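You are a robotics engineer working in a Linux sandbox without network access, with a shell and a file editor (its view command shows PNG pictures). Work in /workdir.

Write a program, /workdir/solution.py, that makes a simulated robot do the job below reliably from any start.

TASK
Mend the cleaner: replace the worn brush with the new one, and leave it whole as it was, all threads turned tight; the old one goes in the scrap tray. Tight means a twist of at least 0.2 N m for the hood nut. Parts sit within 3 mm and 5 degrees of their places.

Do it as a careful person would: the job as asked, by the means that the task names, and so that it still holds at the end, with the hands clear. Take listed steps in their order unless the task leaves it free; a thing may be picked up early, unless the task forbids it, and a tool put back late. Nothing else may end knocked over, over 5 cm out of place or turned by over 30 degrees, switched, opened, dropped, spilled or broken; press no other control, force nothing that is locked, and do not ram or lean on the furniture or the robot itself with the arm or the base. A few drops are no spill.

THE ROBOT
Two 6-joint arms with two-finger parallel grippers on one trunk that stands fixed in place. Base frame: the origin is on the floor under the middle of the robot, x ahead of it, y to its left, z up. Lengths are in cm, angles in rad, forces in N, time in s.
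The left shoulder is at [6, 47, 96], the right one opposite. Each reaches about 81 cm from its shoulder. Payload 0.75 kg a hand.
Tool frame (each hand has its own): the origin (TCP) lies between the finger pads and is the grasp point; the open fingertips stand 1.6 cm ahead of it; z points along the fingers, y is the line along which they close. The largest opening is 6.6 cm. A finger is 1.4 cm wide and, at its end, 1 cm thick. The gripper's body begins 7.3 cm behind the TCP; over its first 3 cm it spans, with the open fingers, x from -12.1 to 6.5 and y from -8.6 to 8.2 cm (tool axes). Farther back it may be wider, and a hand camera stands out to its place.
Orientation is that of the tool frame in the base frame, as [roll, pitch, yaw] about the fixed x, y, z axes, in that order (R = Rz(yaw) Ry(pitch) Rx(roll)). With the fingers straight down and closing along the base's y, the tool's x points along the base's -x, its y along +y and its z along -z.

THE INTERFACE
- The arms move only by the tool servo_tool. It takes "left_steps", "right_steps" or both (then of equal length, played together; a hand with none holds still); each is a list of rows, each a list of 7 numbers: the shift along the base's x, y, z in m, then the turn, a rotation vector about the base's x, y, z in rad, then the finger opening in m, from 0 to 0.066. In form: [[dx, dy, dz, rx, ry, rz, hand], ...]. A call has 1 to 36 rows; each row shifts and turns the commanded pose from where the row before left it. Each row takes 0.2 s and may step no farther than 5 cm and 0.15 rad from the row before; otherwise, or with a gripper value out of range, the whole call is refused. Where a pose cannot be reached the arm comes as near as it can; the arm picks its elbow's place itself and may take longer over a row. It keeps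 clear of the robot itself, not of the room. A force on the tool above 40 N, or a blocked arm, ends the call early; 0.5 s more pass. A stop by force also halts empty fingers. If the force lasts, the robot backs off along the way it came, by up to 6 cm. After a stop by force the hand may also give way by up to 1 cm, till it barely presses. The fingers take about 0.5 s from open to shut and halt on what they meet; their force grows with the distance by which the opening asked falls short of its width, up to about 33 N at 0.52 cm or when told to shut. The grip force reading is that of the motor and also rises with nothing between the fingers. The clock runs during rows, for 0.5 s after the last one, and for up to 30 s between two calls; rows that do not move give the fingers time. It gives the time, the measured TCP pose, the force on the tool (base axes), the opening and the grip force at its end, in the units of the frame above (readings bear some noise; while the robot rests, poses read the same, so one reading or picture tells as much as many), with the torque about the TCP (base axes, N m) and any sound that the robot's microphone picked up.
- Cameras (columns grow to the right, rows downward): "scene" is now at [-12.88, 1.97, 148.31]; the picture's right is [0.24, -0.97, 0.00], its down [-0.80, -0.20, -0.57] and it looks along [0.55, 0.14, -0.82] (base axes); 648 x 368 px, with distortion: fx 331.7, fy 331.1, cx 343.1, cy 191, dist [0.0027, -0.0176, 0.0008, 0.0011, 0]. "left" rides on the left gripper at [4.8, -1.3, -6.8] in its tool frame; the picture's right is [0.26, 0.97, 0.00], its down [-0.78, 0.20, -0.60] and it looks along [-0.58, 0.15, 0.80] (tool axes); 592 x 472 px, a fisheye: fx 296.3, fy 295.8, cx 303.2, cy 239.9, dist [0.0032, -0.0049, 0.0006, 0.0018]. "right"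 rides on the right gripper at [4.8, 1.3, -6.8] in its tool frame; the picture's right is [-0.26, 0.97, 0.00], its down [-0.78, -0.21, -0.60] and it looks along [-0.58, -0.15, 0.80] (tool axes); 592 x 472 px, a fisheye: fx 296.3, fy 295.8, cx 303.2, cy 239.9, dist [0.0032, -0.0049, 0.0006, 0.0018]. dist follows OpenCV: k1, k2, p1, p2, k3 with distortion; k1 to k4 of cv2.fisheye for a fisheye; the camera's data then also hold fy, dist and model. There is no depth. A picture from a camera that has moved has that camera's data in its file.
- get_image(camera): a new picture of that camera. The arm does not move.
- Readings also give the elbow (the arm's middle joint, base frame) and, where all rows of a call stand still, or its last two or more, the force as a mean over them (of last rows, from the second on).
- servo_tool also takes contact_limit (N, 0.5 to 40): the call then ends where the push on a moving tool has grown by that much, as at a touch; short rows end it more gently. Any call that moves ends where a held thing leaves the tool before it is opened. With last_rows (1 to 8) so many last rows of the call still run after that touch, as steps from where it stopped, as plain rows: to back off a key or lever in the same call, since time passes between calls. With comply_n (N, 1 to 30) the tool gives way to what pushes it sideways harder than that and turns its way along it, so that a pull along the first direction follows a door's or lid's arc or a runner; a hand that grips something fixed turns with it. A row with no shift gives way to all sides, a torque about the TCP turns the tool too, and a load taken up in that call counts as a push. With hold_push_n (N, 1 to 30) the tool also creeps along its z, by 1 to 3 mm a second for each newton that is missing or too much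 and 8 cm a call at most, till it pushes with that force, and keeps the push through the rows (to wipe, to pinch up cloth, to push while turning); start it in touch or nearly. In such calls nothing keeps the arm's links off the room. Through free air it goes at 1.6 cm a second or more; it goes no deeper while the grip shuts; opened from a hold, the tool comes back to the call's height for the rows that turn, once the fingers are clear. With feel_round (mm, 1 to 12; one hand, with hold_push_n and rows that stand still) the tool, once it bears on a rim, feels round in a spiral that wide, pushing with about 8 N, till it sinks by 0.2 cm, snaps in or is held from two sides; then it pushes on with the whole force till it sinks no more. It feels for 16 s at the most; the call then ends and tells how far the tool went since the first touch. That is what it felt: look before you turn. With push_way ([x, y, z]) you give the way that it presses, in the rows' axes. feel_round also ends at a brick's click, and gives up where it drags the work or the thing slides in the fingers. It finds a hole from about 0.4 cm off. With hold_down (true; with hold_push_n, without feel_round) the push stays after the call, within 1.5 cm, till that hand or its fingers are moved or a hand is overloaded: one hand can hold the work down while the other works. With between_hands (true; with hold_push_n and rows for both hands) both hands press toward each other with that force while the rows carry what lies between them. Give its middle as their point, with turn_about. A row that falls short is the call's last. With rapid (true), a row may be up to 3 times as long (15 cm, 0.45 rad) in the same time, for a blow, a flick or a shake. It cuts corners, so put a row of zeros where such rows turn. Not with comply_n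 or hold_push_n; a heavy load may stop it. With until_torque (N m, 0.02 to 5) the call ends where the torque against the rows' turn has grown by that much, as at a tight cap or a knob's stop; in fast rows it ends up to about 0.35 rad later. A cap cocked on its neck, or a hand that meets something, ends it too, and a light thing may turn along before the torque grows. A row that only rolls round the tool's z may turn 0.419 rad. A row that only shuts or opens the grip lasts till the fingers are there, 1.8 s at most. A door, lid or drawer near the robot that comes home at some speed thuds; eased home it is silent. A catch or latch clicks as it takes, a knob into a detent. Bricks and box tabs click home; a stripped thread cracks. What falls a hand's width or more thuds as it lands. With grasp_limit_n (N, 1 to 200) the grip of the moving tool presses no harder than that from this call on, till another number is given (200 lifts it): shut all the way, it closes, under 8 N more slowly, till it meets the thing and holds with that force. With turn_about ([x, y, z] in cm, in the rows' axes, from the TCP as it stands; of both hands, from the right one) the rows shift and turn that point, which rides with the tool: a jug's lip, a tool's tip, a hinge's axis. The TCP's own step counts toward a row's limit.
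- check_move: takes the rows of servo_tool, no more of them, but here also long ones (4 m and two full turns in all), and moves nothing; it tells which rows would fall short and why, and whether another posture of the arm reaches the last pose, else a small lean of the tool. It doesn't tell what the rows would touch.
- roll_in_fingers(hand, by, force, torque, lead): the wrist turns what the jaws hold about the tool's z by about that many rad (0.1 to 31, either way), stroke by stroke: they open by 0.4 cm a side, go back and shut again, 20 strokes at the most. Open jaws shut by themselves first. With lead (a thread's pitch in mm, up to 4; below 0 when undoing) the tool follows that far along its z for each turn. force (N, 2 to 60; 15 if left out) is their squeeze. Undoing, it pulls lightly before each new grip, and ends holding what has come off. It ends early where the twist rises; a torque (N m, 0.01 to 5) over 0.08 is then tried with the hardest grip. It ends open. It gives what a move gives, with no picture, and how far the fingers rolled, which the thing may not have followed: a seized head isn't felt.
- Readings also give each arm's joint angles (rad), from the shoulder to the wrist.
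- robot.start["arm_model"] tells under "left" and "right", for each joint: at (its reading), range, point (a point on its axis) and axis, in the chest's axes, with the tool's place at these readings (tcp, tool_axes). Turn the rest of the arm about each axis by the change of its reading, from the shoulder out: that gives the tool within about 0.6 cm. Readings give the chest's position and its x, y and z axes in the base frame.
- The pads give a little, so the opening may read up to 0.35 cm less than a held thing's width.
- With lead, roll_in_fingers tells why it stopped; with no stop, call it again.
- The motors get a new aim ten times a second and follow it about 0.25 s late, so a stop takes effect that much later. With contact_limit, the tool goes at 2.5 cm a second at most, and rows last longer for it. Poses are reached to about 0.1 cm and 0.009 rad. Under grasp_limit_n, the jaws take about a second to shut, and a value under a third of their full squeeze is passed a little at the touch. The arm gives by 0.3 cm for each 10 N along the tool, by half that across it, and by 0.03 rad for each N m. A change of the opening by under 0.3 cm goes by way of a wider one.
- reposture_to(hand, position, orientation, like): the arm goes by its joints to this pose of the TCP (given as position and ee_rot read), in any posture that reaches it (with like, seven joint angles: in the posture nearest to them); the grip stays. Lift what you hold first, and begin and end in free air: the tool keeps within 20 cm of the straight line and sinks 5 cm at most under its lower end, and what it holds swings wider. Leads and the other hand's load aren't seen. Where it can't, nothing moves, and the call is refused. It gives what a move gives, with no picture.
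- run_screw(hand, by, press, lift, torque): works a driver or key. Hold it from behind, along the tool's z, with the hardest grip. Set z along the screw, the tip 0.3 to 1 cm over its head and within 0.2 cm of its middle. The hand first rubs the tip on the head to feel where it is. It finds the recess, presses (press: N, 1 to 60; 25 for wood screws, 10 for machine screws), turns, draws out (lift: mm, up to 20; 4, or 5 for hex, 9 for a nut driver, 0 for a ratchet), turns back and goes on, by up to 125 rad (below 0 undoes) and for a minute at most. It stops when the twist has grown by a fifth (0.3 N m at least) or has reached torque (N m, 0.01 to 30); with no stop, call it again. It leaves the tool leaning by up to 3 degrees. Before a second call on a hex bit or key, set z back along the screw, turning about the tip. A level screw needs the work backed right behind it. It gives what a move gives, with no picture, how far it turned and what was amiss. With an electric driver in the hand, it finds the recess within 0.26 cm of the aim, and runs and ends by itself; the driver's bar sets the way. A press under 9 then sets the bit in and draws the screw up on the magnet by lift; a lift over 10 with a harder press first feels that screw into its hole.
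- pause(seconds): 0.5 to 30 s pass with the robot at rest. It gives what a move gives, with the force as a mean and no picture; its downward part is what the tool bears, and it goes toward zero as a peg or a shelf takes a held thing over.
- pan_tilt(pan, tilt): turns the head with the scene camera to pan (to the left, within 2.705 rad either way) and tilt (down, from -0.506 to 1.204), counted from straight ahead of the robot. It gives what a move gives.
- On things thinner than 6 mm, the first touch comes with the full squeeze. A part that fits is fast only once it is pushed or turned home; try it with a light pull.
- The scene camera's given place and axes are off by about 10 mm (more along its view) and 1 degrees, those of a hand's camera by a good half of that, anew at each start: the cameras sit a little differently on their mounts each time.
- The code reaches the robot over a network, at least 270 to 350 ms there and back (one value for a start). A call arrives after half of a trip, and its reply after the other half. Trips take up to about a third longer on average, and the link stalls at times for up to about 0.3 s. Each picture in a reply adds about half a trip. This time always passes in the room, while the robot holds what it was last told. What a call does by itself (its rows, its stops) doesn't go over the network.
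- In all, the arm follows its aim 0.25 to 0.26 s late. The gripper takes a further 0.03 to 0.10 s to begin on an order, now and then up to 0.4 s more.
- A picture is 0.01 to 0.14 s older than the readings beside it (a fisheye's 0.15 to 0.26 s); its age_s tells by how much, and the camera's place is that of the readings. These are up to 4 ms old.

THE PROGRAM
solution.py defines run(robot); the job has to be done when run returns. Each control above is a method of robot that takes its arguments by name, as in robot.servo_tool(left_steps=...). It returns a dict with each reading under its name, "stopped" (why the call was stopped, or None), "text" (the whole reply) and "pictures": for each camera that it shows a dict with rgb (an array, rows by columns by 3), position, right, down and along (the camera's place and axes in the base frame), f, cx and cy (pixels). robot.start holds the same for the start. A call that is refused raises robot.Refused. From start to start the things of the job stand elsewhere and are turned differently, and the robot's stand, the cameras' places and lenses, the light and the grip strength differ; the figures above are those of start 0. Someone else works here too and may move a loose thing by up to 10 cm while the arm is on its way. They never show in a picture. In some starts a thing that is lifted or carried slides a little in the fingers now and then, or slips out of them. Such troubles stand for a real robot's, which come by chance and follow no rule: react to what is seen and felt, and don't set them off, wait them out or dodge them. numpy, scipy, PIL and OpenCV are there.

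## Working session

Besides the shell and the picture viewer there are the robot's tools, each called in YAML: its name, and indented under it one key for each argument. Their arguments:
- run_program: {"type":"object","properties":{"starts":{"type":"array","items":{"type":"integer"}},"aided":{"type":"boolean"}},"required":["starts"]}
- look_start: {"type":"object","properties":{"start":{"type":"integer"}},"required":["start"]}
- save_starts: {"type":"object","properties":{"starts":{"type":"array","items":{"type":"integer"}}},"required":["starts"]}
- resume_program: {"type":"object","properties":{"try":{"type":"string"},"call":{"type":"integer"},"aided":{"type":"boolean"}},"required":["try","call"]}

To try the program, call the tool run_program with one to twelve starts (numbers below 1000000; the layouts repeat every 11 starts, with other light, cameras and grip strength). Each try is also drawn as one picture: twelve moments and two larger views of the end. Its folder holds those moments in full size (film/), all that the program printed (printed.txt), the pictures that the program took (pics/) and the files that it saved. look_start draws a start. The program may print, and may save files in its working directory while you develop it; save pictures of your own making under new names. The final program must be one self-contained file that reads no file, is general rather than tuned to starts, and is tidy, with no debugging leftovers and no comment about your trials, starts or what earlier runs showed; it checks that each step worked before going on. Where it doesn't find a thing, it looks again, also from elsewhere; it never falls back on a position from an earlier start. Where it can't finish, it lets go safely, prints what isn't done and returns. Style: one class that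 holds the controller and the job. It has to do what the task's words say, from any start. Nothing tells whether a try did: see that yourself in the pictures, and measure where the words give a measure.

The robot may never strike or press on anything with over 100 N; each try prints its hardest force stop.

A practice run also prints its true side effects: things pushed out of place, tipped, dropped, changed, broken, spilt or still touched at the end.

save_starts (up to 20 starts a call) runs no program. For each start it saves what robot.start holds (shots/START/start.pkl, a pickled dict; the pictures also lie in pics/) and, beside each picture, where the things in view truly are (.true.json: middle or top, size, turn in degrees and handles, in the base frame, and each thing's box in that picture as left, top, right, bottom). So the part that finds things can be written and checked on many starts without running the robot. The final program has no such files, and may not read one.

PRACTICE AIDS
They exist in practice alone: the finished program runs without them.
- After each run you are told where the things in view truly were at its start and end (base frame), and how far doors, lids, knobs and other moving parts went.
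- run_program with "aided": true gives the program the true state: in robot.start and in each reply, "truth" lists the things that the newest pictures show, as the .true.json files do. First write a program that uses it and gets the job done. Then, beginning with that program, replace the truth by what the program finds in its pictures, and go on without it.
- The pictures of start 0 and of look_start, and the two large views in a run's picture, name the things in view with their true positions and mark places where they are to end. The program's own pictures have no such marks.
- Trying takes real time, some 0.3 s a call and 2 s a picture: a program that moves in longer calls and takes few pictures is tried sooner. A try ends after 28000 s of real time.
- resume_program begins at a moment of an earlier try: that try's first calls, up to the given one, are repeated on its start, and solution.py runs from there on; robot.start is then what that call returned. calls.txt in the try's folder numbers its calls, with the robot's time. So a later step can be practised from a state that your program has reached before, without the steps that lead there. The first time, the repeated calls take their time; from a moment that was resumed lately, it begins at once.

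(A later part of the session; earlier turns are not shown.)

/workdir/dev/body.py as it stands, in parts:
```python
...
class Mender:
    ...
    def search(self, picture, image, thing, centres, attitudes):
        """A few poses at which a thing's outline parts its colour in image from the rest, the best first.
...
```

```bash
cd /workdir; dev/sl 037_start160 177 188 140 | grep -E "try nut|spot nut" | tail -22; for r in runs/037*; do echo -n "$r: "; awk '/RELEASE/{k=$4; if(k~/^\[|RELEASE/)k=$5; w=1; next} w&&/TRUE (hood nut|new brush)/{print; w=0}' $r/log.txt | sed -E 's/.*TRUE (hood|new) //; s/\(5\.[0-9]+, -?0\.[0-9]+, 11\.9[^)]*\)//; s/\([^,]*, [^,]*, ([^,]*), [^,]*, ([^)]*)\)/z\1 t\2/' | tr -d '[],' | tr '\n' ';'; echo; done; python3 - <<'E'
import glob,re,numpy as np
from collections import defaultdict
D=defaultdict(list)
for f in glob.glob('runs/029*/log.txt')+glob.glob('runs/028*/log.txt'):
    k=None
    for l in open(f):
        m=re.search(r'> (pick|unscrew) (.*)',l)
        if m: k=m[2]
        m=re.search(r'held m=(\S+)',l)
        if m: D[k].append(float(m[1]))
for k,v in D.items(): print(k,len(v),np.quantile(v,[0,.01,.05,.25,.5,.9]).round(2))
E
```

```text
[181 477.3] try nut astray m=0.62 [15.1 3.64 1.19 15.17 89.41]
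[181 477.3] spot nut False None m=0.62 [15.26 3.69 8.54 23.79 89.54]
[183 486.2] try nut bench m=0.91 [16.44 3.89 -0. 11.12 0.01]
[183 486.2] spot nut True bench m=0.91 [16.44 3.89 -0. 11.12 0.01]
[185 490.7] try nut bench m=0.65 [15.82 3.65 0.01 11.12 0. ]
[185 490.7] try nut astray m=0.60 [15.85 3.73 -0.15 11.15 3.44]
[185 490.7] try nut astray m=0.71 [15.24 3.28 1.23 36.34 87.59]
[185 490.7] try nut astray m=0.79 [16.97 4.27 1.04 -156.65 88.94]
[185 490.7] try nut astray m=0.61 [15.93 3.86 1.46 -168.91 3.54]
[185 490.7] try nut astray m=0.68 [11.06 7.03 1.37 -169. 3.93]
[185 490.7] spot nut True bench m=0.65 [15.82 3.65 0.01 11.12 0. ]
[188 500.0] spot nut True bench m=0.54 [16.12 3.89 0.03 11.12 0.02]
runs/037_start142: brush z1.5 t91;nut  z1.2 t91;nut  z1.3 t90;brush z1.5 t90;
runs/037_start150: brush z1.4 t90;nut z0.7 t179;
runs/037_start151: brush z1.4 t90;nut  z1.3 t90;
runs/037_start152: brush z1.5 t90;
runs/037_start153: brush z1.4 t90;nut  z1.2 t89;nut  z0.7 t179;nut  z0.7 t180;
runs/037_start154: brush z1.4 t90;nut  z1.3 t90;brush z1.5 t90;
runs/037_start155: nut  z1.3 t90;nut  z1.3 t90;
runs/037_start157: nut  z0.7 t0;nut  z1.3 t89;nut  z1.2 t91;
runs/037_start158: brush z1.5 t90;nut  z1.2 t90;nut  z1.2 t90;nut ;
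runs/037_start160: brush z1.5 t90;nut  z1.3 t89;
runs/037_start161: nut  z1.2 t90;brush z1.5 t90;
runs/037_start162: nut  z0.7 t0;nut  z1.2 t90;
nut 199 [0.63 0.66 0.72 0.8  0.85 0.92]
guard 108 [0.72 0.73 0.78 0.82 0.9  0.93]
hood 146 [0.72 0.77 0.8  0.86 0.89 0.93]
bridge 116 [0.85 0.87 0.9  0.93 0.94 0.96]
worn brush 43 [0.66 0.66 0.69 0.74 0.79 0.85]
brush 83 [0.66 0.66 0.68 0.74 0.79 0.86]
```

```bash
cd /workdir; ls; ls dev; cat dev/cfg.json; cat dev/build.sh; wc -l dev/geo.py dev/body.py dev/dbg.py; cat dev/geo.py
```

```text
dev
pics
runs
shots
solution.py
start0
__pycache__
am.pkl
b2.py
b3.py
b4.py
b5.py
ba.py
ba2.py
base.py
bias.py
body.py
body_v1.py
body_v2.py
body_v3.py
body_v4.py
build.sh
cfg.json
cl.pkl
ctl.py
dbg.py
dims.py
drops.py
ed.py
ex.py
fc.txt
finger.pkl
fitcleaner.py
fitfinger.py
geo.py
handv.py
kin.py
mender.py
mont.py
moves.py
off.py
ortho.py
plan.py
raw.py
replay.py
showlog.py
sl
slides.py
t1.py
t2.py
t3.py
t_cal.py
t_col.py
t_col2.py
t_drag.py
t_first.py
t_head.py
t_park.py
t_spot.py
vis.py
x_lie.py
x_moves.py
x_scen.py
x_tight.py
x_tight2.py
{"truth":1,"exp":"x_lie"}
#!/bin/bash
cd /workdir && cat dev/geo.py dev/body.py > dev/mender.py && python3 -m pyflakes dev/mender.py 2>/dev/null || python3 -c "import sys; sys.path.insert(0,'/workdir/dev'); import mender"
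  195 dev/geo.py
 1337 dev/body.py
  140 dev/dbg.py
 1672 total
"""Mends a tip cleaner: takes it apart, swaps the worn brush for the new one and puts it together again."""
from itertools import islice, product, tee
from types import SimpleNamespace

import cv2
import numpy as np
from numpy.linalg import inv, norm
from scipy.linalg import block_diag, eigh
from scipy.ndimage import gaussian_filter1d
from scipy.spatial import ConvexHull, KDTree
from scipy.spatial.transform import Rotation

UP = np.array([0.0, 0.0, 1.0])
QUARTER = np.pi / 2


def frame(origin=(0, 0, 0), turn=(0, 0, 0)):
    """A 4 x 4 pose from an origin and a rotation vector."""
    pose = np.eye(4)
    pose[:3, :3] = cv2.Rodrigues(np.array(turn, float))[0]
    pose[:3, 3] = origin
    return pose


def upright(x=0.0, y=0.0, z=0.0, yaw=0.0):
    return frame((x, y, z), (0, 0, yaw))


def yaw_of(pose):
    return np.arctan2(pose[1, 0], pose[0, 0])


def from_axes(axes, origin):
    return frame(origin, Rotation.from_matrix(np.transpose(axes)).as_rotvec())


def apply(pose, points):
    return np.asarray(points) @ pose[:3, :3].T + pose[:3, 3]


def moved(pose, twist):
    """The pose shifted by twist[:3] and turned about its own origin by twist[3:]."""
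    result = frame(turn=twist[3:]) @ pose
    result[:3, 3] = pose[:3, 3] + twist[:3]
    return result


def between(start, end):
    """The twist that moves one pose to another."""
    turn = Rotation.from_matrix(end[:3, :3] @ start[:3, :3].T).as_rotvec()
    return np.r_[end[:3, 3] - start[:3, 3], turn]


def unit(vectors):
    return vectors / (norm(vectors, axis=-1, keepdims=True) + 1e-12)


def project(picture, points):
    """Pixels of points given in the camera's axes."""
    x, y, z = np.moveaxis(points, -1, 0)
    k = picture["dist"]
    radius = np.hypot(x, y) + 1e-9
    if picture["model"] == "fisheye":
        angle = np.arctan2(radius, z)
        scale = angle * np.polyval([k[3], k[2], k[1], k[0], 1], angle ** 2) / radius
    else:
        z = np.maximum(z, 0.5 * radius)
        scale = np.polyval([k[4], k[1], k[0], 1], (radius / z) ** 2) / z
    return np.stack([x * scale * picture["f"] + picture["cx"], y * scale * picture["fy"] + picture["cy"]], -1)


def sample(image, pixels, outside=0.0):
    pixels = np.asarray(pixels, np.float32)
    if not pixels.size:
        return np.zeros(pixels.shape[:-1] + image.shape[2:])
    return cv2.remap(image, pixels[..., 0], pixels[..., 1], cv2.INTER_LINEAR, borderValue=outside)


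def log_colours(picture):
    return np.log(cv2.GaussianBlur(picture["rgb"].astype(np.float32), (0, 0), 0.7) + 8)


def colour_cast(picture):
    """A camera's cast, as logarithms, from a wide view, most of which is grey."""
    logs = log_colours(picture)
    return np.median(logs - logs[..., 1:2], (0, 1))


def in_picture(picture, pixels, margin=6):
    size = np.array(picture["rgb"].shape[1::-1])
    inside = np.all((pixels > margin) & (pixels < size - margin), -1)
    if picture["model"] == "fisheye":
        inside &= norm(pixels - size / 2, axis=-1) < 0.515 * size[0]
    return inside


def solid(corners, edges=np.zeros((0, 13)), side=None):
    """A convex piece: its corners, faces, edge samples and, if round, its side (radius, bottom, top, x).

    An edge sample is a point, its tangent, the normals of the two faces that meet there and a fillet radius.
    """
    corners = np.array(corners, float)
    faces = np.unique(ConvexHull(corners).equations.round(6), axis=0)
    return {"corners": corners, "faces": faces, "edges": edges, "side": side}


def rim(radius, z, x, facing, count):
    angles = np.arange(count) * 2 * np.pi / count
    out = np.c_[np.cos(angles), np.sin(angles), np.zeros(count)]
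    return np.c_[out * radius + [x, 0, z], np.cross(UP, out), np.tile(facing * UP, (count, 1)), out, np.zeros(count)]


def bores(holes, z):
    rims = [rim(radius, z, x, 1, 12) for x, radius in holes]
    for edges in rims:
        edges[:, 9:12] = UP
    return rims


def drum(radius, bottom, top, x=0.0, bore=None):
    count = 28 if radius > 1 else 12
    rims = [rim(radius, top, x, 1, count), rim(radius, bottom, x, -1, count)]
    edges = np.vstack(rims + bores([(x, bore)] if bore else [], top))
    return solid(np.vstack(rims)[:, :3], edges, (radius, bottom, top, x))


def block(length, width, bottom, top, fillet=0.0, holes=()):
    half = np.array([length, width, top - bottom]) / 2
    middle = UP * (top + bottom) / 2
    edges = bores(holes, top)
    for along, (first, second) in enumerate([(1, 2), (2, 0), (0, 1)]):
        count = max(2, int(round(half[along])) * 4)
        tangent = np.eye(3)[along]
        steps = np.linspace(-1, 1, count)[:, None] * tangent * (half[along] - fillet - 0.25)
        for a in (-np.eye(3)[first], np.eye(3)[first]):
            for b in (-np.eye(3)[second], np.eye(3)[second]):
                points = middle + (a + b) * (half - fillet) + steps
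                edges.append(np.c_[points, np.tile([*tangent, *a, *b, fillet], (count, 1))])
    signs = np.array([[a, b, c] for a in (-1, 1) for b in (-1, 1) for c in (-1, 1)])
    return solid(middle + signs * half, np.vstack(edges))


def outline(piece, eye):
    """A piece's edges as seen from eye: points, tangents, outward directions, and which are seen, which bound it."""
    edges = piece["edges"]
    points, tangents, first, second, fillet = edges[:, :3], edges[:, 3:6], edges[:, 6:9], edges[:, 9:12], edges[:, 12:]
    rays = unit(eye - points)
    facing = np.c_[np.sum(first * rays, 1), np.sum(second * rays, 1)]
    outward = unit(np.cross(tangents, rays))
    outward *= np.where(np.sum(outward * (first + second), 1) < 0, -1, 1)[:, None]
    bounding = (facing.max(1) > 0.03) & (facing.min(1) < 0.03)
    seen = bounding | ((facing.min(1) > 0.03) & (fillet[:, 0] == 0))
    points = points + fillet * outward
    if piece["side"]:
        radius, bottom, top, x = piece["side"]
        distance = np.hypot(eye[0] - x, eye[1])
        heights = np.linspace(bottom, top, 4 + 2 * int(top - bottom))[1:-1]
        angles = np.arctan2(eye[1], eye[0] - x) + np.repeat([-1, 1], len(heights)) * np.arccos(min(1, radius / distance))
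        out = np.c_[np.cos(angles), np.sin(angles), 0 * angles]
        clear = np.full(len(out), distance > 1.5 * radius + 1)
        points = np.vstack([points, out * radius + [x, 0, 0] + np.tile(heights, 2)[:, None] * UP])
        tangents, outward = np.vstack([tangents, 0 * out + UP]), np.vstack([outward, out])
        seen, bounding = np.r_[seen, clear], np.r_[bounding, clear]
    return points, tangents, outward, seen, bounding


def screened(piece, eye, points, margin):
    """Which points the piece, grown by margin, hides from eye."""
    faces = piece["faces"]
    start = faces[:, :3] @ eye + faces[:, 3] - margin
    slope = (points - eye) @ faces[:, :3].T
    crossing = -start / np.where(slope == 0, 1e-12, slope)
    enter = np.where(slope < 0, crossing, -np.inf).max(-1)
    leave = np.where(slope >= 0, crossing, np.inf).min(-1)
    return (enter < leave) & (enter < 1) & (leave > 0)


def match_edges(picture, points, tangents, outward, reach, dark_inside=False):
    """Looks across each edge (camera axes) for a step in colour: its offset in pixels, its weight, pixels per cm."""
    pixels = project(picture, points)
    along = unit(project(picture, points + 0.01 * tangents) - pixels)
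    across = along[:, ::-1] * [-1, 1]
    scale = np.sum((project(picture, points + 0.01 * outward) - pixels) * across, 1) / 0.01
    across *= np.sign(scale)[:, None]
    offsets = np.arange(-reach - 2, reach + 2.1, 0.5)
    line = pixels[:, None] + offsets[:, None] * across[:, None]
    profile = sum(sample(picture["tone"], line + shift * along[:, None]) for shift in (-1, 0, 1)) / 3
    slope = 2 * gaussian_filter1d(profile, 1.2, axis=1, order=1)[:, 3:-3]
    strength = np.maximum(slope.sum(2), 0) / 3 ** 0.5 if dark_inside else norm(slope, axis=2)
    before, here, after, offsets = strength[:, :-2], strength[:, 1:-1], strength[:, 2:], offsets[4:-4]
    peaks = (here > before) & (here >= after) & (here > 0.012)
    best = np.arange(len(points)), np.argmax(peaks * np.sqrt(here) * np.exp(-1.4 * (offsets / reach) ** 2), 1)
    before, here, after = before[best], here[best], after[best]
    offset = offsets[best[1]] + 0.25 * (before - after) / np.minimum(before - 2 * here + after, -1e-9)
    return np.where(peaks[best], offset, 0), peaks[best] * np.minimum(here / 0.06, 1), np.abs(scale)
```

```bash
cd /workdir; sed -n 1,420p dev/body.py
```

```text
def gap_between(first, second):
    """A lower bound of the distance between two pieces in the same axes."""
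    return max((b["corners"] @ a["faces"][:, :3].T + a["faces"][:, 3]).min(0).max()
               for a, b in ((first, second), (second, first)))


def placed(piece, pose):
    normals = piece["faces"][:, :3] @ pose[:3, :3].T
    return {"corners": apply(pose, piece["corners"]),
            "faces": np.c_[normals, piece["faces"][:, 3] - normals @ pose[:3, 3]]}


def corners_of(thing):
    return np.vstack([piece["corners"] for piece in thing.pieces])


def silhouette(thing, eye, depth):
    """Points of a thing's outline as seen from eye, in its axes, and steps of some depth outward from them."""
    points, _, outward, _, bounding = map(np.concatenate, zip(*(outline(piece, eye) for piece in thing.pieces)))
    for piece in thing.pieces:
        bounding &= ~screened(piece, eye, 2 * (points + depth * outward) - eye, 0)
    return points[bounding], depth * outward[bounding]


def top_of(thing):
    """The point over a thing's middle at the height of its highest corner."""
    middle = apply(thing.pose, thing.pieces[0]["corners"].mean(0))
    return np.r_[middle[:2], apply(thing.pose, corners_of(thing))[:, 2].max()]


def levelled(thing):
    """The pose that a thing takes on the bench once it no longer leans on anything."""
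    return thing.pose if thing.round else upright(*top_of(thing)[:2], 0, yaw_of(thing.pose))


def resting(thing, tilt=(0, 0)):
    """The pose of a thing that is tipped about its x and y and lies on the origin."""
    pose = frame(turn=(*tilt, 0)) @ frame(-thing.pieces[0]["corners"].mean(0))
    return frame(-UP * apply(pose, corners_of(thing))[:, 2].min()) @ pose


def fanned(thing, attitude, reach):
    """An attitude, turned about the vertical to either side, where that changes the thing's outline."""
    step = 0.25 if thing.round else 0.1
    count = 0 if thing.round and abs(attitude[2, 2]) > 0.9 else round(reach / step)
    return [upright(yaw=index * step) @ attitude for index in range(-count, count + 1)]


def either_way(*tilts):
    return [(0, 0)] + [(sign * x, sign * y) for x, y in tilts for sign in (1, -1)]


def cuboid(xs, ys, zs):
    return solid(list(product(xs, ys, zs)))


def grid(centre, reach, step):
    """Points round a centre, out to reach (x, y, z)."""
    axes = [np.arange(-round(r / step), round(r / step) + 1) * step for r in reach]
    return np.stack(np.meshgrid(*axes), -1).reshape(-1, 3) + centre


def spread(*deviations):
    return np.diag(np.square(deviations))


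# The cleaner's axes: origin on the bench under its middle, x along it, y towards the arm, z up. Lengths in cm.
STUD_X, STUD_TOP, SPINDLE_X, SPINDLE_TOP, CLEANER_TOP = 5.6, 12.0, 1.725, 9.9, 12.6
PITCH, THREAD = 0.1, 0.65
PULL = 3.8
# Readings of the wrist's torque (N m), which hold about 0.05 of friction: on the seat, jammed, tight, not to be passed.
SEATED_TORQUE, JAM_TORQUE, TIGHT_TORQUE, FULL_TORQUE = 0.14, 0.19, 0.27, 0.38

# seat: height of the underside when fitted; entry: that height when the holes meet their pins; width: across the grip;
# grips: height of the grip over the underside, for a hand that leans on the part by 0, 1, 2 ... eighths of a turn;
# tilts: how it may come to lie, as turns about its x and y.
BRUSH = dict(seat=4.4, entry=SPINDLE_TOP, width=1.5, grips=(3.85, 4.15, 4.1), tilts=either_way((0, QUARTER)), round=True)
PLATE = dict(entry=STUD_TOP, grips=(0.55, 0.87), round=False,
             tilts=either_way((0.4, 0), (0.8, 0), (1.4, 0), (0, 0.14), (0, 0.28), (0, 0.45)))
PARTS = {
    "base": dict(colour="grey", seat=0.0, round=False, pieces=[
        block(16.0, 8.4, -0.5, 4.3, fillet=0.55), cuboid((-10.3, 10.3), (-1.4, 1.4), (0, 0.4))] + [
        piece for side in (-1, 1) for piece in (
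            drum(0.59, 4.3, 9.3, side * STUD_X), drum(0.25, 9.3, 11.95, side * STUD_X),
            drum(0.57, 4.3, 4.4, side * SPINDLE_X), drum(0.29, 4.4, 9.78, side * SPINDLE_X))]),
    "tray": dict(colour="gold", seat=0.0, round=False, pieces=[block(9.0, 9.0, 0, 2.3, fillet=0.3)]),
    "brush": dict(BRUSH, colour="gold", pieces=[drum(1.5, 0, 2.97), drum(0.76, 2.97, 4.6, bore=0.38)]),
    "worn brush": dict(BRUSH, colour="grey", pieces=[drum(1.355, 0, 2.97), drum(0.76, 2.97, 4.6, bore=0.38)]),
    "bridge": dict(PLATE, colour="grey", seat=9.3, width=2.4, pieces=[
        block(13.2, 2.42, 0, 0.8, holes=[(x, 0.35) for x in (-STUD_X, -SPINDLE_X, SPINDLE_X, STUD_X)] + [(0, 0.58)])]),
    "guard": dict(PLATE, colour="red", seat=10.4, width=3.2, pieces=[
        block(13.4, 3.2, 0, 0.8, holes=[(-STUD_X, 0.35), (STUD_X, 0.35), (0, 0.5)])]),
    "hood": dict(colour="grey", seat=4.3, entry=STUD_TOP - 5.8, width=5.2, grips=(4.4, 4.7), round=False,
                 tilts=either_way((0, 0.14), (0.2, 0)),
                 pieces=[block(14.6, 5.2, 0, 6.1, holes=[(-STUD_X, 0.375), (STUD_X, 0.375), (0, 0.8)])]),
    "nut": dict(colour="grey", seat=11.2, entry=STUD_TOP, width=2.5, grips=(0.9, 1.2, 0.9, 0.65, 0.7),
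                tilts=either_way((0, QUARTER)) + [(0, np.pi)], round=True,
                pieces=[drum(1.26, 0.4, 1.4, bore=0.36), drum(0.65, 0, 0.4)]),
}

# The hand, in tool axes. A finger's y counts outward from its own face.
FINGERTIP = 1.6
HAND = [cuboid((-2.9, 2.9), (-8.6, 8.6), (-10.8, -7.3)), cuboid((2.9, 6.6), (-2.6, 0), (-10.2, -6.6)),
        cuboid((-12.1, -2.9), (-2.5, 2.5), (-15, -10)), cuboid((-3.8, 3.8), (-3.8, 3.8), (-23, -10.8))]
FINGER_BULK = [[(x, y, 1.0) for x in (-0.8, 1.0) for y in (0, 1)]
               + [(x, y, z) for x in (-3.1, 3.1) for y in (0.5, 3) for z in (-5, -7.3)]]
FINGER_SHADE = [[(x, y, 1.62) for x in (-0.09, 0.91) for y in (0, 0.2)]
                + [(x, y, -4.6) for x in (-2.35, 2.25) for y in (0.6, 3)],
                [(x, y, z) for y in (0.6, 2.8) for x, z in (
                    (1.5, -2.6), (2.2, -3.0), (2.65, -3.8), (2.75, -7.5), (-2.3, -7.5), (-2.3, -4.6))]]
# A finger's outline in the hand's camera: from, to, outward, samples.
FINGER_EDGES = [((0.71, -0.007, 1.6), (0.11, -0.007, 1.6), (0, -1, 0), 8),
                ((-0.16, 0.016, 1.37), (-1.705, 0.458, -3.01), (-1, -1, 0), 30),
                ((0.946, 0.304, 1.355), (1.447, 1.358, -1.03), (0, 1, 1), 20)]

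# The arm: its six joints among the seven readings; how far each sags, trails its command and gives for 1 N cm (rad).
JOINTS = [0, 1, 3, 4, 5, 6]
SAG = np.array([0.0, 21.0, 6.0, 0.0, 0.0, 0.0]) * 1e-3
FRICTION = np.array([2.7, 13.0, 4.4, 3.8, 4.5, 2.4]) * 1e-3
GIVE = np.array([10.0, 7.0, 5.5, 55.0, 18.0, 100.0]) * 1e-5
WRIST_TO_TCP, WRIST_REACH = 19.97, 59.0
TRUNK = cuboid((-25, 21), (-60, 60), (0, 85.5))
GENTLE_GRIP, FIRM_GRIP = 10, 200
OPEN, ROLL_SPAN, MAX_LEAN = 6.6, 2.5, 0.9
STANDBY = {"left": (30, 45, 112), "right": (25, -25, 108)}
TRIES, STROKES = 5, 16
TIP_ERROR, HELD_MARGIN = 0.6, 0.2
FAIR_MATCH, GOOD_MATCH, SURE_MATCH, CLOSE_MATCH = 0.45, 0.65, 0.75, 0.85
DOWN = frame(turn=(0, np.pi, 0))
ASIDE = upright(20, 9, 22) @ DOWN

# How far a thing may be from where it is thought to be, by where it is: shifts (cm) and turns (rad).
PLAY = {"fixed": spread(*[0.002] * 3, *[1e-4] * 3), "cleaner": spread(0.06, 0.06, 0.04, 0.002, 0.002, 0.008),
        "bench": spread(1.0, 1.0, 0.1, 0.005, 0.005, 0.2), "astray": spread(1.0, 1.0, 0.4, 0.1, 0.1, 0.2),
        "hand": spread(0.4, 0.05, 0.4, 0.015, 0.03, 0.02)}
LOOSE = ("bench", "astray")
BENCH = grid((0, 0, 0), (32, 24, 0), 1.0)
# Grades of a place for a part: cost, margin round the part, room and lean of the hand, and whether it spares others' places.
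PARKING_GRADES = [(0, 2.2, 0.7, 0.06, True), (5, 1.4, 0.7, 0.06, True), (40, 1.0, 0.4, 0.13, True),
                  (80, 1.0, 0.4, 0.13, False), (120, 0.7, 0.15, 0.5, False)]
# Places from which to look over the bench: x, y and the wrist's roll.
LOOKOUTS = [(4, 2, 1.0), (-12, 8, 1.0), (18, 8, 1.0), (0, 6, -0.8), (0, 0, 2.4), (-14, 0, 2.4), (14, 2, 2.4), (-4, 2, -2.2)]


class Mender:
    """Changes the cleaner's worn brush with the left arm, guided by the hand's camera."""

    def __init__(self, robot):
        self.robot = robot
        self.reading = robot.start
        model = robot.start["arm_model"]["left"]
        chest = np.array(robot.start["chest position"])
        self.zero = np.array(model["at"])[JOINTS]
        self.limits = np.array(model["range"])[JOINTS]
        self.pivots = np.array(model["point"])[JOINTS] + chest
        self.axes = unit(np.array(model["axis"])[JOINTS])
        self.tool = from_axes(model["tool_axes"], model["tcp"] + chest)
        self.mount = inv(self.tool) @ self.given_pose(robot.start["pictures"]["left"])
        self.casts = {camera: colour_cast(picture) for camera, picture in robot.start["pictures"].items()}
        self.opening = OPEN
        self.command, self.aim = self.joints, self.forward(self.joints)[0]
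        self.drive = np.array([np.zeros(6), SAG, FRICTION])
        self.drive_doubt = spread(*[0.1] * 3, *[0.004] * 3, *(0.002 + 0.2 * SAG), *(0.3 * FRICTION))
        self.reset_model(np.eye(4))
        self.things, self.held = [], None
        self.free, self.foreign = np.zeros(len(BENCH), bool), np.zeros(len(BENCH), bool)
        self.base = self.add("base", "fixed")
        self.hood, self.guard, self.bridge = (self.add(kind, "cleaner") for kind in ("hood", "guard", "bridge"))
        self.nuts = [self.add("nut", "cleaner", x) for x in (-STUD_X, STUD_X)]
        self.brushes = [self.add("brush", "cleaner", x) for x in (-SPINDLE_X, SPINDLE_X)]
        self.new_brush, self.tray, self.worn_brush = self.add("brush", None), self.add("tray", None), None

    def reset_model(self, stand):
        """Starts the arm's model afresh from a rough pose of the robot in the cleaner's axes."""
        self.stand = self.head = stand
        self.offsets, self.flange, self.last_seen_from = np.zeros(6), np.eye(4), self.joints
        self.doubt = spread(0.01, *[0.03] * 4, 0.02, 1.5, 1.5, 1.5, 0.04, *[0.04] * 3, *[0.004] * 3)

    def add(self, kind, place, x=0.0):
        thing = SimpleNamespace(kind=kind, place=place, spread=PLAY.get(place), parking=None, fallen=False, **PARTS[kind])
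        thing.pose = thing.prior = thing.home = upright(x, 0, thing.seat)
        self.things.append(thing)
        return thing

    def note(self, thing, place, pose):
        """Notes where a thing is. The pose of one in the hand is in tool axes."""
        thing.place, thing.pose, thing.prior, thing.spread = place, pose, pose, PLAY.get(place)
        if place == "hand" or thing is self.held:
            self.held, thing.fallen = thing if place == "hand" else None, place is None

    # ---- Kinematics

    @property
    def joints(self):
        return np.array(self.reading["left_joint angles"])[JOINTS]

    @property
    def hand(self):
        return self.kinematics(self.joints)[0]

    def forward(self, joints):
        """The tool's pose in the base frame as the motors have it, with each joint's axis and pivot."""
        chain, axes, pivots = np.eye(4), [], []
        for axis, pivot, angle in zip(self.axes, self.pivots, joints - self.zero):
            axes.append(chain[:3, :3] @ axis)
            pivots.append(apply(chain, pivot))
            link = frame(turn=axis * angle)
            link[:3, 3] = pivot - link[:3, :3] @ pivot
            chain = chain @ link
        return chain @ self.tool, np.array(axes), np.array(pivots)

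    def kinematics(self, joints, point=(0, 0, 0)):
        """The tool's true pose in the cleaner's axes, and the Jacobian of a point on it."""
        pose, axes, pivots = self.forward(joints + self.offsets)
        pose = self.stand @ pose @ self.flange
        axes = axes @ self.stand[:3, :3].T
        return pose, np.c_[np.cross(axes, apply(pose, point) - apply(self.stand, pivots)), axes].T

    def solve(self, goal, joints):
        """Joint angles for a pose, or None where the arm can't take it."""
        for _ in range(40):
            pose, jacobian = self.kinematics(joints)
            error = between(pose, goal)
            if norm(error) < 1e-4:
                return joints if np.all(np.abs(joints - self.limits.mean(1)) < np.ptp(self.limits, 1) / 2 - 0.05) else None
            step = np.linalg.solve(jacobian, error)
            joints = joints + step / max(1, np.abs(step[:5]).max() / 0.2)
            joints[2] = max(joints[2], 0.1)
            joints[5] = (joints[5] + np.pi) % (2 * np.pi) - np.pi
        return None

    def within_reach(self, pose):
        """The pose, leaned towards the shoulder as far as the reach needs, about the grip or the held part's holes."""
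        pivot = UP * (FINGERTIP - 0.4)
        if self.held:
            pivot = apply(self.held.pose, UP * (STUD_TOP - self.held.entry if self.held.kind == "hood" else 0))
        centre = apply(pose, pivot)
        wrist, shoulder = apply(pose, -WRIST_TO_TCP * UP) - centre, apply(self.stand, self.pivots[1]) - centre
        least = (wrist @ wrist + shoulder @ shoulder - WRIST_REACH ** 2) / (2 * norm(wrist) * norm(shoulder))
        angle, widest = np.arccos(np.clip([unit(wrist) @ unit(shoulder), least], -1, 1))
        if angle <= widest:
            return pose
        return frame(centre, unit(np.cross(wrist, shoulder)) * (angle - widest)) @ frame(-centre) @ pose

    # ---- Motion

    def loads(self, joints):
        """The share of its full sag that each joint shows: the shoulder's grows as the arm stretches."""
        return np.array([1, norm((self.forward(joints)[2][4] - self.pivots[1])[:2]) / WRIST_REACH, 1, 1, 1, 1])

    def aim_for(self, joints):
        """The pose to command so that the arm, but for friction, rests at these joint angles."""
        drift, sag, _ = self.drive
        return moved(self.forward(joints - sag * self.loads(joints))[0], -drift)

    def send(self, commands, **options):
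        """Plays joint commands, one a row. Tells whether they ran to the end."""
        for first in range(0, len(commands), 36):
            batch = commands[first:first + 36]
            aims = [self.aim, *map(self.aim_for, batch)]
            rows = [[*(step[:3] / 100).tolist(), *step[3:].tolist(), self.opening / 100]
                    for step in map(between, aims, aims[1:])]
            self.reading = self.robot.servo_tool(left_steps=rows, **options)
            self.command, self.aim = batch[-1], aims[-1]
            if self.reading["stopped"]:
                self.command, self.aim = self.joints, self.aim_for(self.joints)
                self.drive_doubt[:6, :6] += spread(0.2, 0.2, 0.6, 0.015, 0.015, 0.01)
                return False
        return True

    def follow(self, path, free=True):
        """Leads each joint along a path by as much as its friction holds it back, then lets it rest there."""
        path = np.array([self.joints, *path])
        steps = np.diff(path, axis=0)
        ways = np.sign(steps) * (np.abs(steps).sum(0) > 0.25 * FRICTION)
        led = list(path[1:] + ways * self.drive[2])
        finished = self.send([path[0] + ways[0] * self.drive[2], *led, led[-1], led[-1], path[-1]])
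        if self.held and not self.is_holding():
            raise RuntimeError(f"the {self.held.kind} left the fingers")
        if not finished:
            raise RuntimeError(self.reading["stopped"])
        if free and norm(between(self.hand, self.kinematics(path[-1])[0])[:3]) > 2.5:
            self.send(path[::-1])
            raise RuntimeError("the arm fell short of its place")
        if free:
            self.learn_drive(path[-1], ways[-1], np.abs(path[-1] - path[0]))

    def learn_drive(self, goal, ways, travel):
        """Corrects the estimates of drift, sag and friction by where a move in free air ended (a Kalman filter)."""
        pose, axes, pivots = self.forward(goal)
        jacobian = np.c_[np.cross(axes, pose[:3, 3] - pivots), axes].T
        effects = np.c_[np.eye(6), jacobian * self.loads(goal), -jacobian * ways]
        self.drive_doubt += spread(*[0.015 + 0.1 * travel[:3].max()] * 3, *[0.0004] * 3, *(0.003 * travel[:5]), 0, *(0.01 * FRICTION))
        noise = spread(*[0.045] * 3, *[0.002] * 3) + jacobian @ spread(*(0.4 * FRICTION)) @ jacobian.T
        gain = self.drive_doubt @ effects.T @ inv(effects @ self.drive_doubt @ effects.T + noise)
        self.drive += (gain @ between(pose, self.forward(self.joints)[0])).reshape(3, 6)
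        self.drive[2] = np.clip(self.drive[2], 0.5 * FRICTION, 1.6 * FRICTION)
        self.drive_doubt -= gain @ effects @ self.drive_doubt

    def joints_for(self, pose, seed=None):
        joints = self.solve(self.within_reach(pose), self.joints if seed is None else seed)
        if joints is None:
            raise RuntimeError("a pose is out of the arm's reach")
        return joints

    @staticmethod
    def eased(rows):
        """Shares of a way, one a row, that start and end gently and step by 1 / rows at most."""
        count = int(np.ceil(rows)) + 2
        speeds = np.minimum(np.minimum(np.arange(1, count + 1), np.arange(count, 0, -1)), 3)
        return np.cumsum(speeds) / speeds.sum()

    def glide(self, goal, pace=1.5, free=True):
        """Moves along a straight line, by pace cm a row at most."""
        start = self.hand
        twist = between(start, goal)
        path = [self.joints]
        for share in self.eased(max(norm(twist[:3]) / pace, norm(twist[3:]) / 0.08)):
            path.append(self.joints_for(moved(start, twist * share), path[-1]))
        self.follow(path[1:], free)

    def settle(self, goal, aside=0.12, height=0.12):
        """Glides to a pose until the hand is within the given errors (cm) of it."""
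        for attempt in range(9):
            error = between(self.hand, self.within_reach(goal))
            slack = 1 + max(0, attempt - 3) / 5
            if norm(error[:2]) < aside * slack and abs(error[2]) < height * slack and norm(error[3:]) < 0.02 * slack:
                return
            self.glide(goal)
        raise RuntimeError("the hand didn't get to its place")

    def swing(self, goal):
        """Moves to a pose by the joints, which keeps the wrist's roll within its range."""
        start, end, path = self.joints, self.joints_for(goal), []
        if abs(end[5] - start[5]) > 1:
            path = [np.r_[start[:5], start[5] + (end[5] - start[5]) * share] for share in self.eased(abs(end[5] - start[5]) / 0.4)]
            start = path[-1]
        change = np.abs(end - start)
        rows = max(norm(goal[:3, 3] - self.hand[:3, 3]) / 3, norm(change[[0, 3, 5]], 1) / 0.12, change.max() / 0.1)
        self.follow(path + [start + (end - start) * share for share in self.eased(rows)])

    def at_safe_height(self, pose):
        """The pose, raised until the fingers and what they hold pass over the cleaner."""
        lowest = apply(pose, FINGERTIP * UP)[2]
        if self.held:
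            lowest = min(lowest, apply(pose @ self.held.pose, corners_of(self.held))[:, 2].min())
        return frame(UP * max(0, CLEANER_TOP + 2 - lowest)) @ pose

    def rise(self):
        raised = self.at_safe_height(self.hand)
        if raised[2, 3] > self.hand[2, 3] + 0.5:
            self.glide(raised, free=False)

    def travel(self, goal):
        """Goes up, across and down to a pose."""
        self.rise()
        raised = self.at_safe_height(goal)
        self.swing(raised)
        if raised[2, 3] > goal[2, 3]:
            self.glide(goal, pace=2.5)

    def set_fingers(self, opening, force=FIRM_GRIP):
        self.opening = min(opening, OPEN)
        self.reading = self.robot.servo_tool(left_steps=[[0.0] * 6 + [self.opening / 100]], grasp_limit_n=force)

    def is_holding(self, thing=None):
        return self.opening == 0 and -0.5 < self.reading["left_finger_gap"] - (thing or self.held).width < 0.35

    def roll(self, angle, step=0.4, **options):
        """Rolls the wrist to an angle. Tells whether it got there."""
        start = self.command
        rows = int(np.ceil(abs(angle - start[5]) / step))
        return self.send([np.r_[start[:5], roll] for roll in np.linspace(start[5], angle, rows + 1)], **options)

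    def stand_by(self, side):
        """Takes an arm out of the way, fingers down. This also makes its commanded pose known."""
        self.reading = self.robot.reposture_to(hand=side, position=list(STANDBY[side]), orientation=[np.pi, 0.0, np.pi],
                                               like=self.reading[f"{side}_joint angles"])
        if side == "left":
            self.command, self.aim = self.joints, frame(STANDBY[side]) @ DOWN

    # ---- Seeing

    @staticmethod
    def given_pose(picture):
        return from_axes([picture["right"], picture["down"], picture["along"]], picture["position"])

    def take_picture(self, camera="left"):
        picture = dict(self.robot.get_image(camera=camera)["pictures"][camera])
        picture["tone"], picture["cast"] = np.sqrt(picture["rgb"].astype(np.float32) / 255 + 0.01), self.casts[camera]
        picture["pose"] = self.hand @ self.mount if camera == "left" else self.head @ self.given_pose(picture)
        return picture

    @staticmethod
    def fingers(shapes, opening):
        return [solid((np.array(shape) + [0, opening / 2, 0]) * [1, side, 1]) for shape in shapes for side in (-1, 1)]

    def hand_in(self, picture):
        return picture["pose"] @ inv(self.mount) if picture and picture["model"] == "fisheye" else self.hand

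    def world_pose(self, thing, picture=None):
        return self.hand_in(picture) @ thing.pose if thing is self.held else thing.pose

    def screens(self, picture):
        """Every piece that may hide another in a picture: its owner, the piece, its pose and a margin."""
        found = [(thing, piece, self.world_pose(thing, picture), -0.03)
                 for thing in self.things if thing.place for piece in thing.pieces]
        if picture["model"] == "fisheye":
            fingers = self.fingers(FINGER_SHADE, self.reading["left_finger_gap"])
            return found + [(None, piece, self.hand_in(picture), 0.1) for piece in fingers]
        return found + [(None, piece, self.hand, 0.5) for piece in HAND + self.fingers(FINGER_BULK, self.opening)]

    def colours(self, picture, *ignore):
        """Each pixel's colour, and how red, gold, grey or like the bench it is; NaN where something known is in front."""
        logs = log_colours(picture) - picture["cast"]
        hidden = ~in_picture(picture, np.moveaxis(np.indices(logs.shape[:2])[::-1], 0, -1), margin=2)
        known = np.zeros(hidden.shape, np.uint8)
        for owner, piece, pose, _ in self.screens(picture):
```

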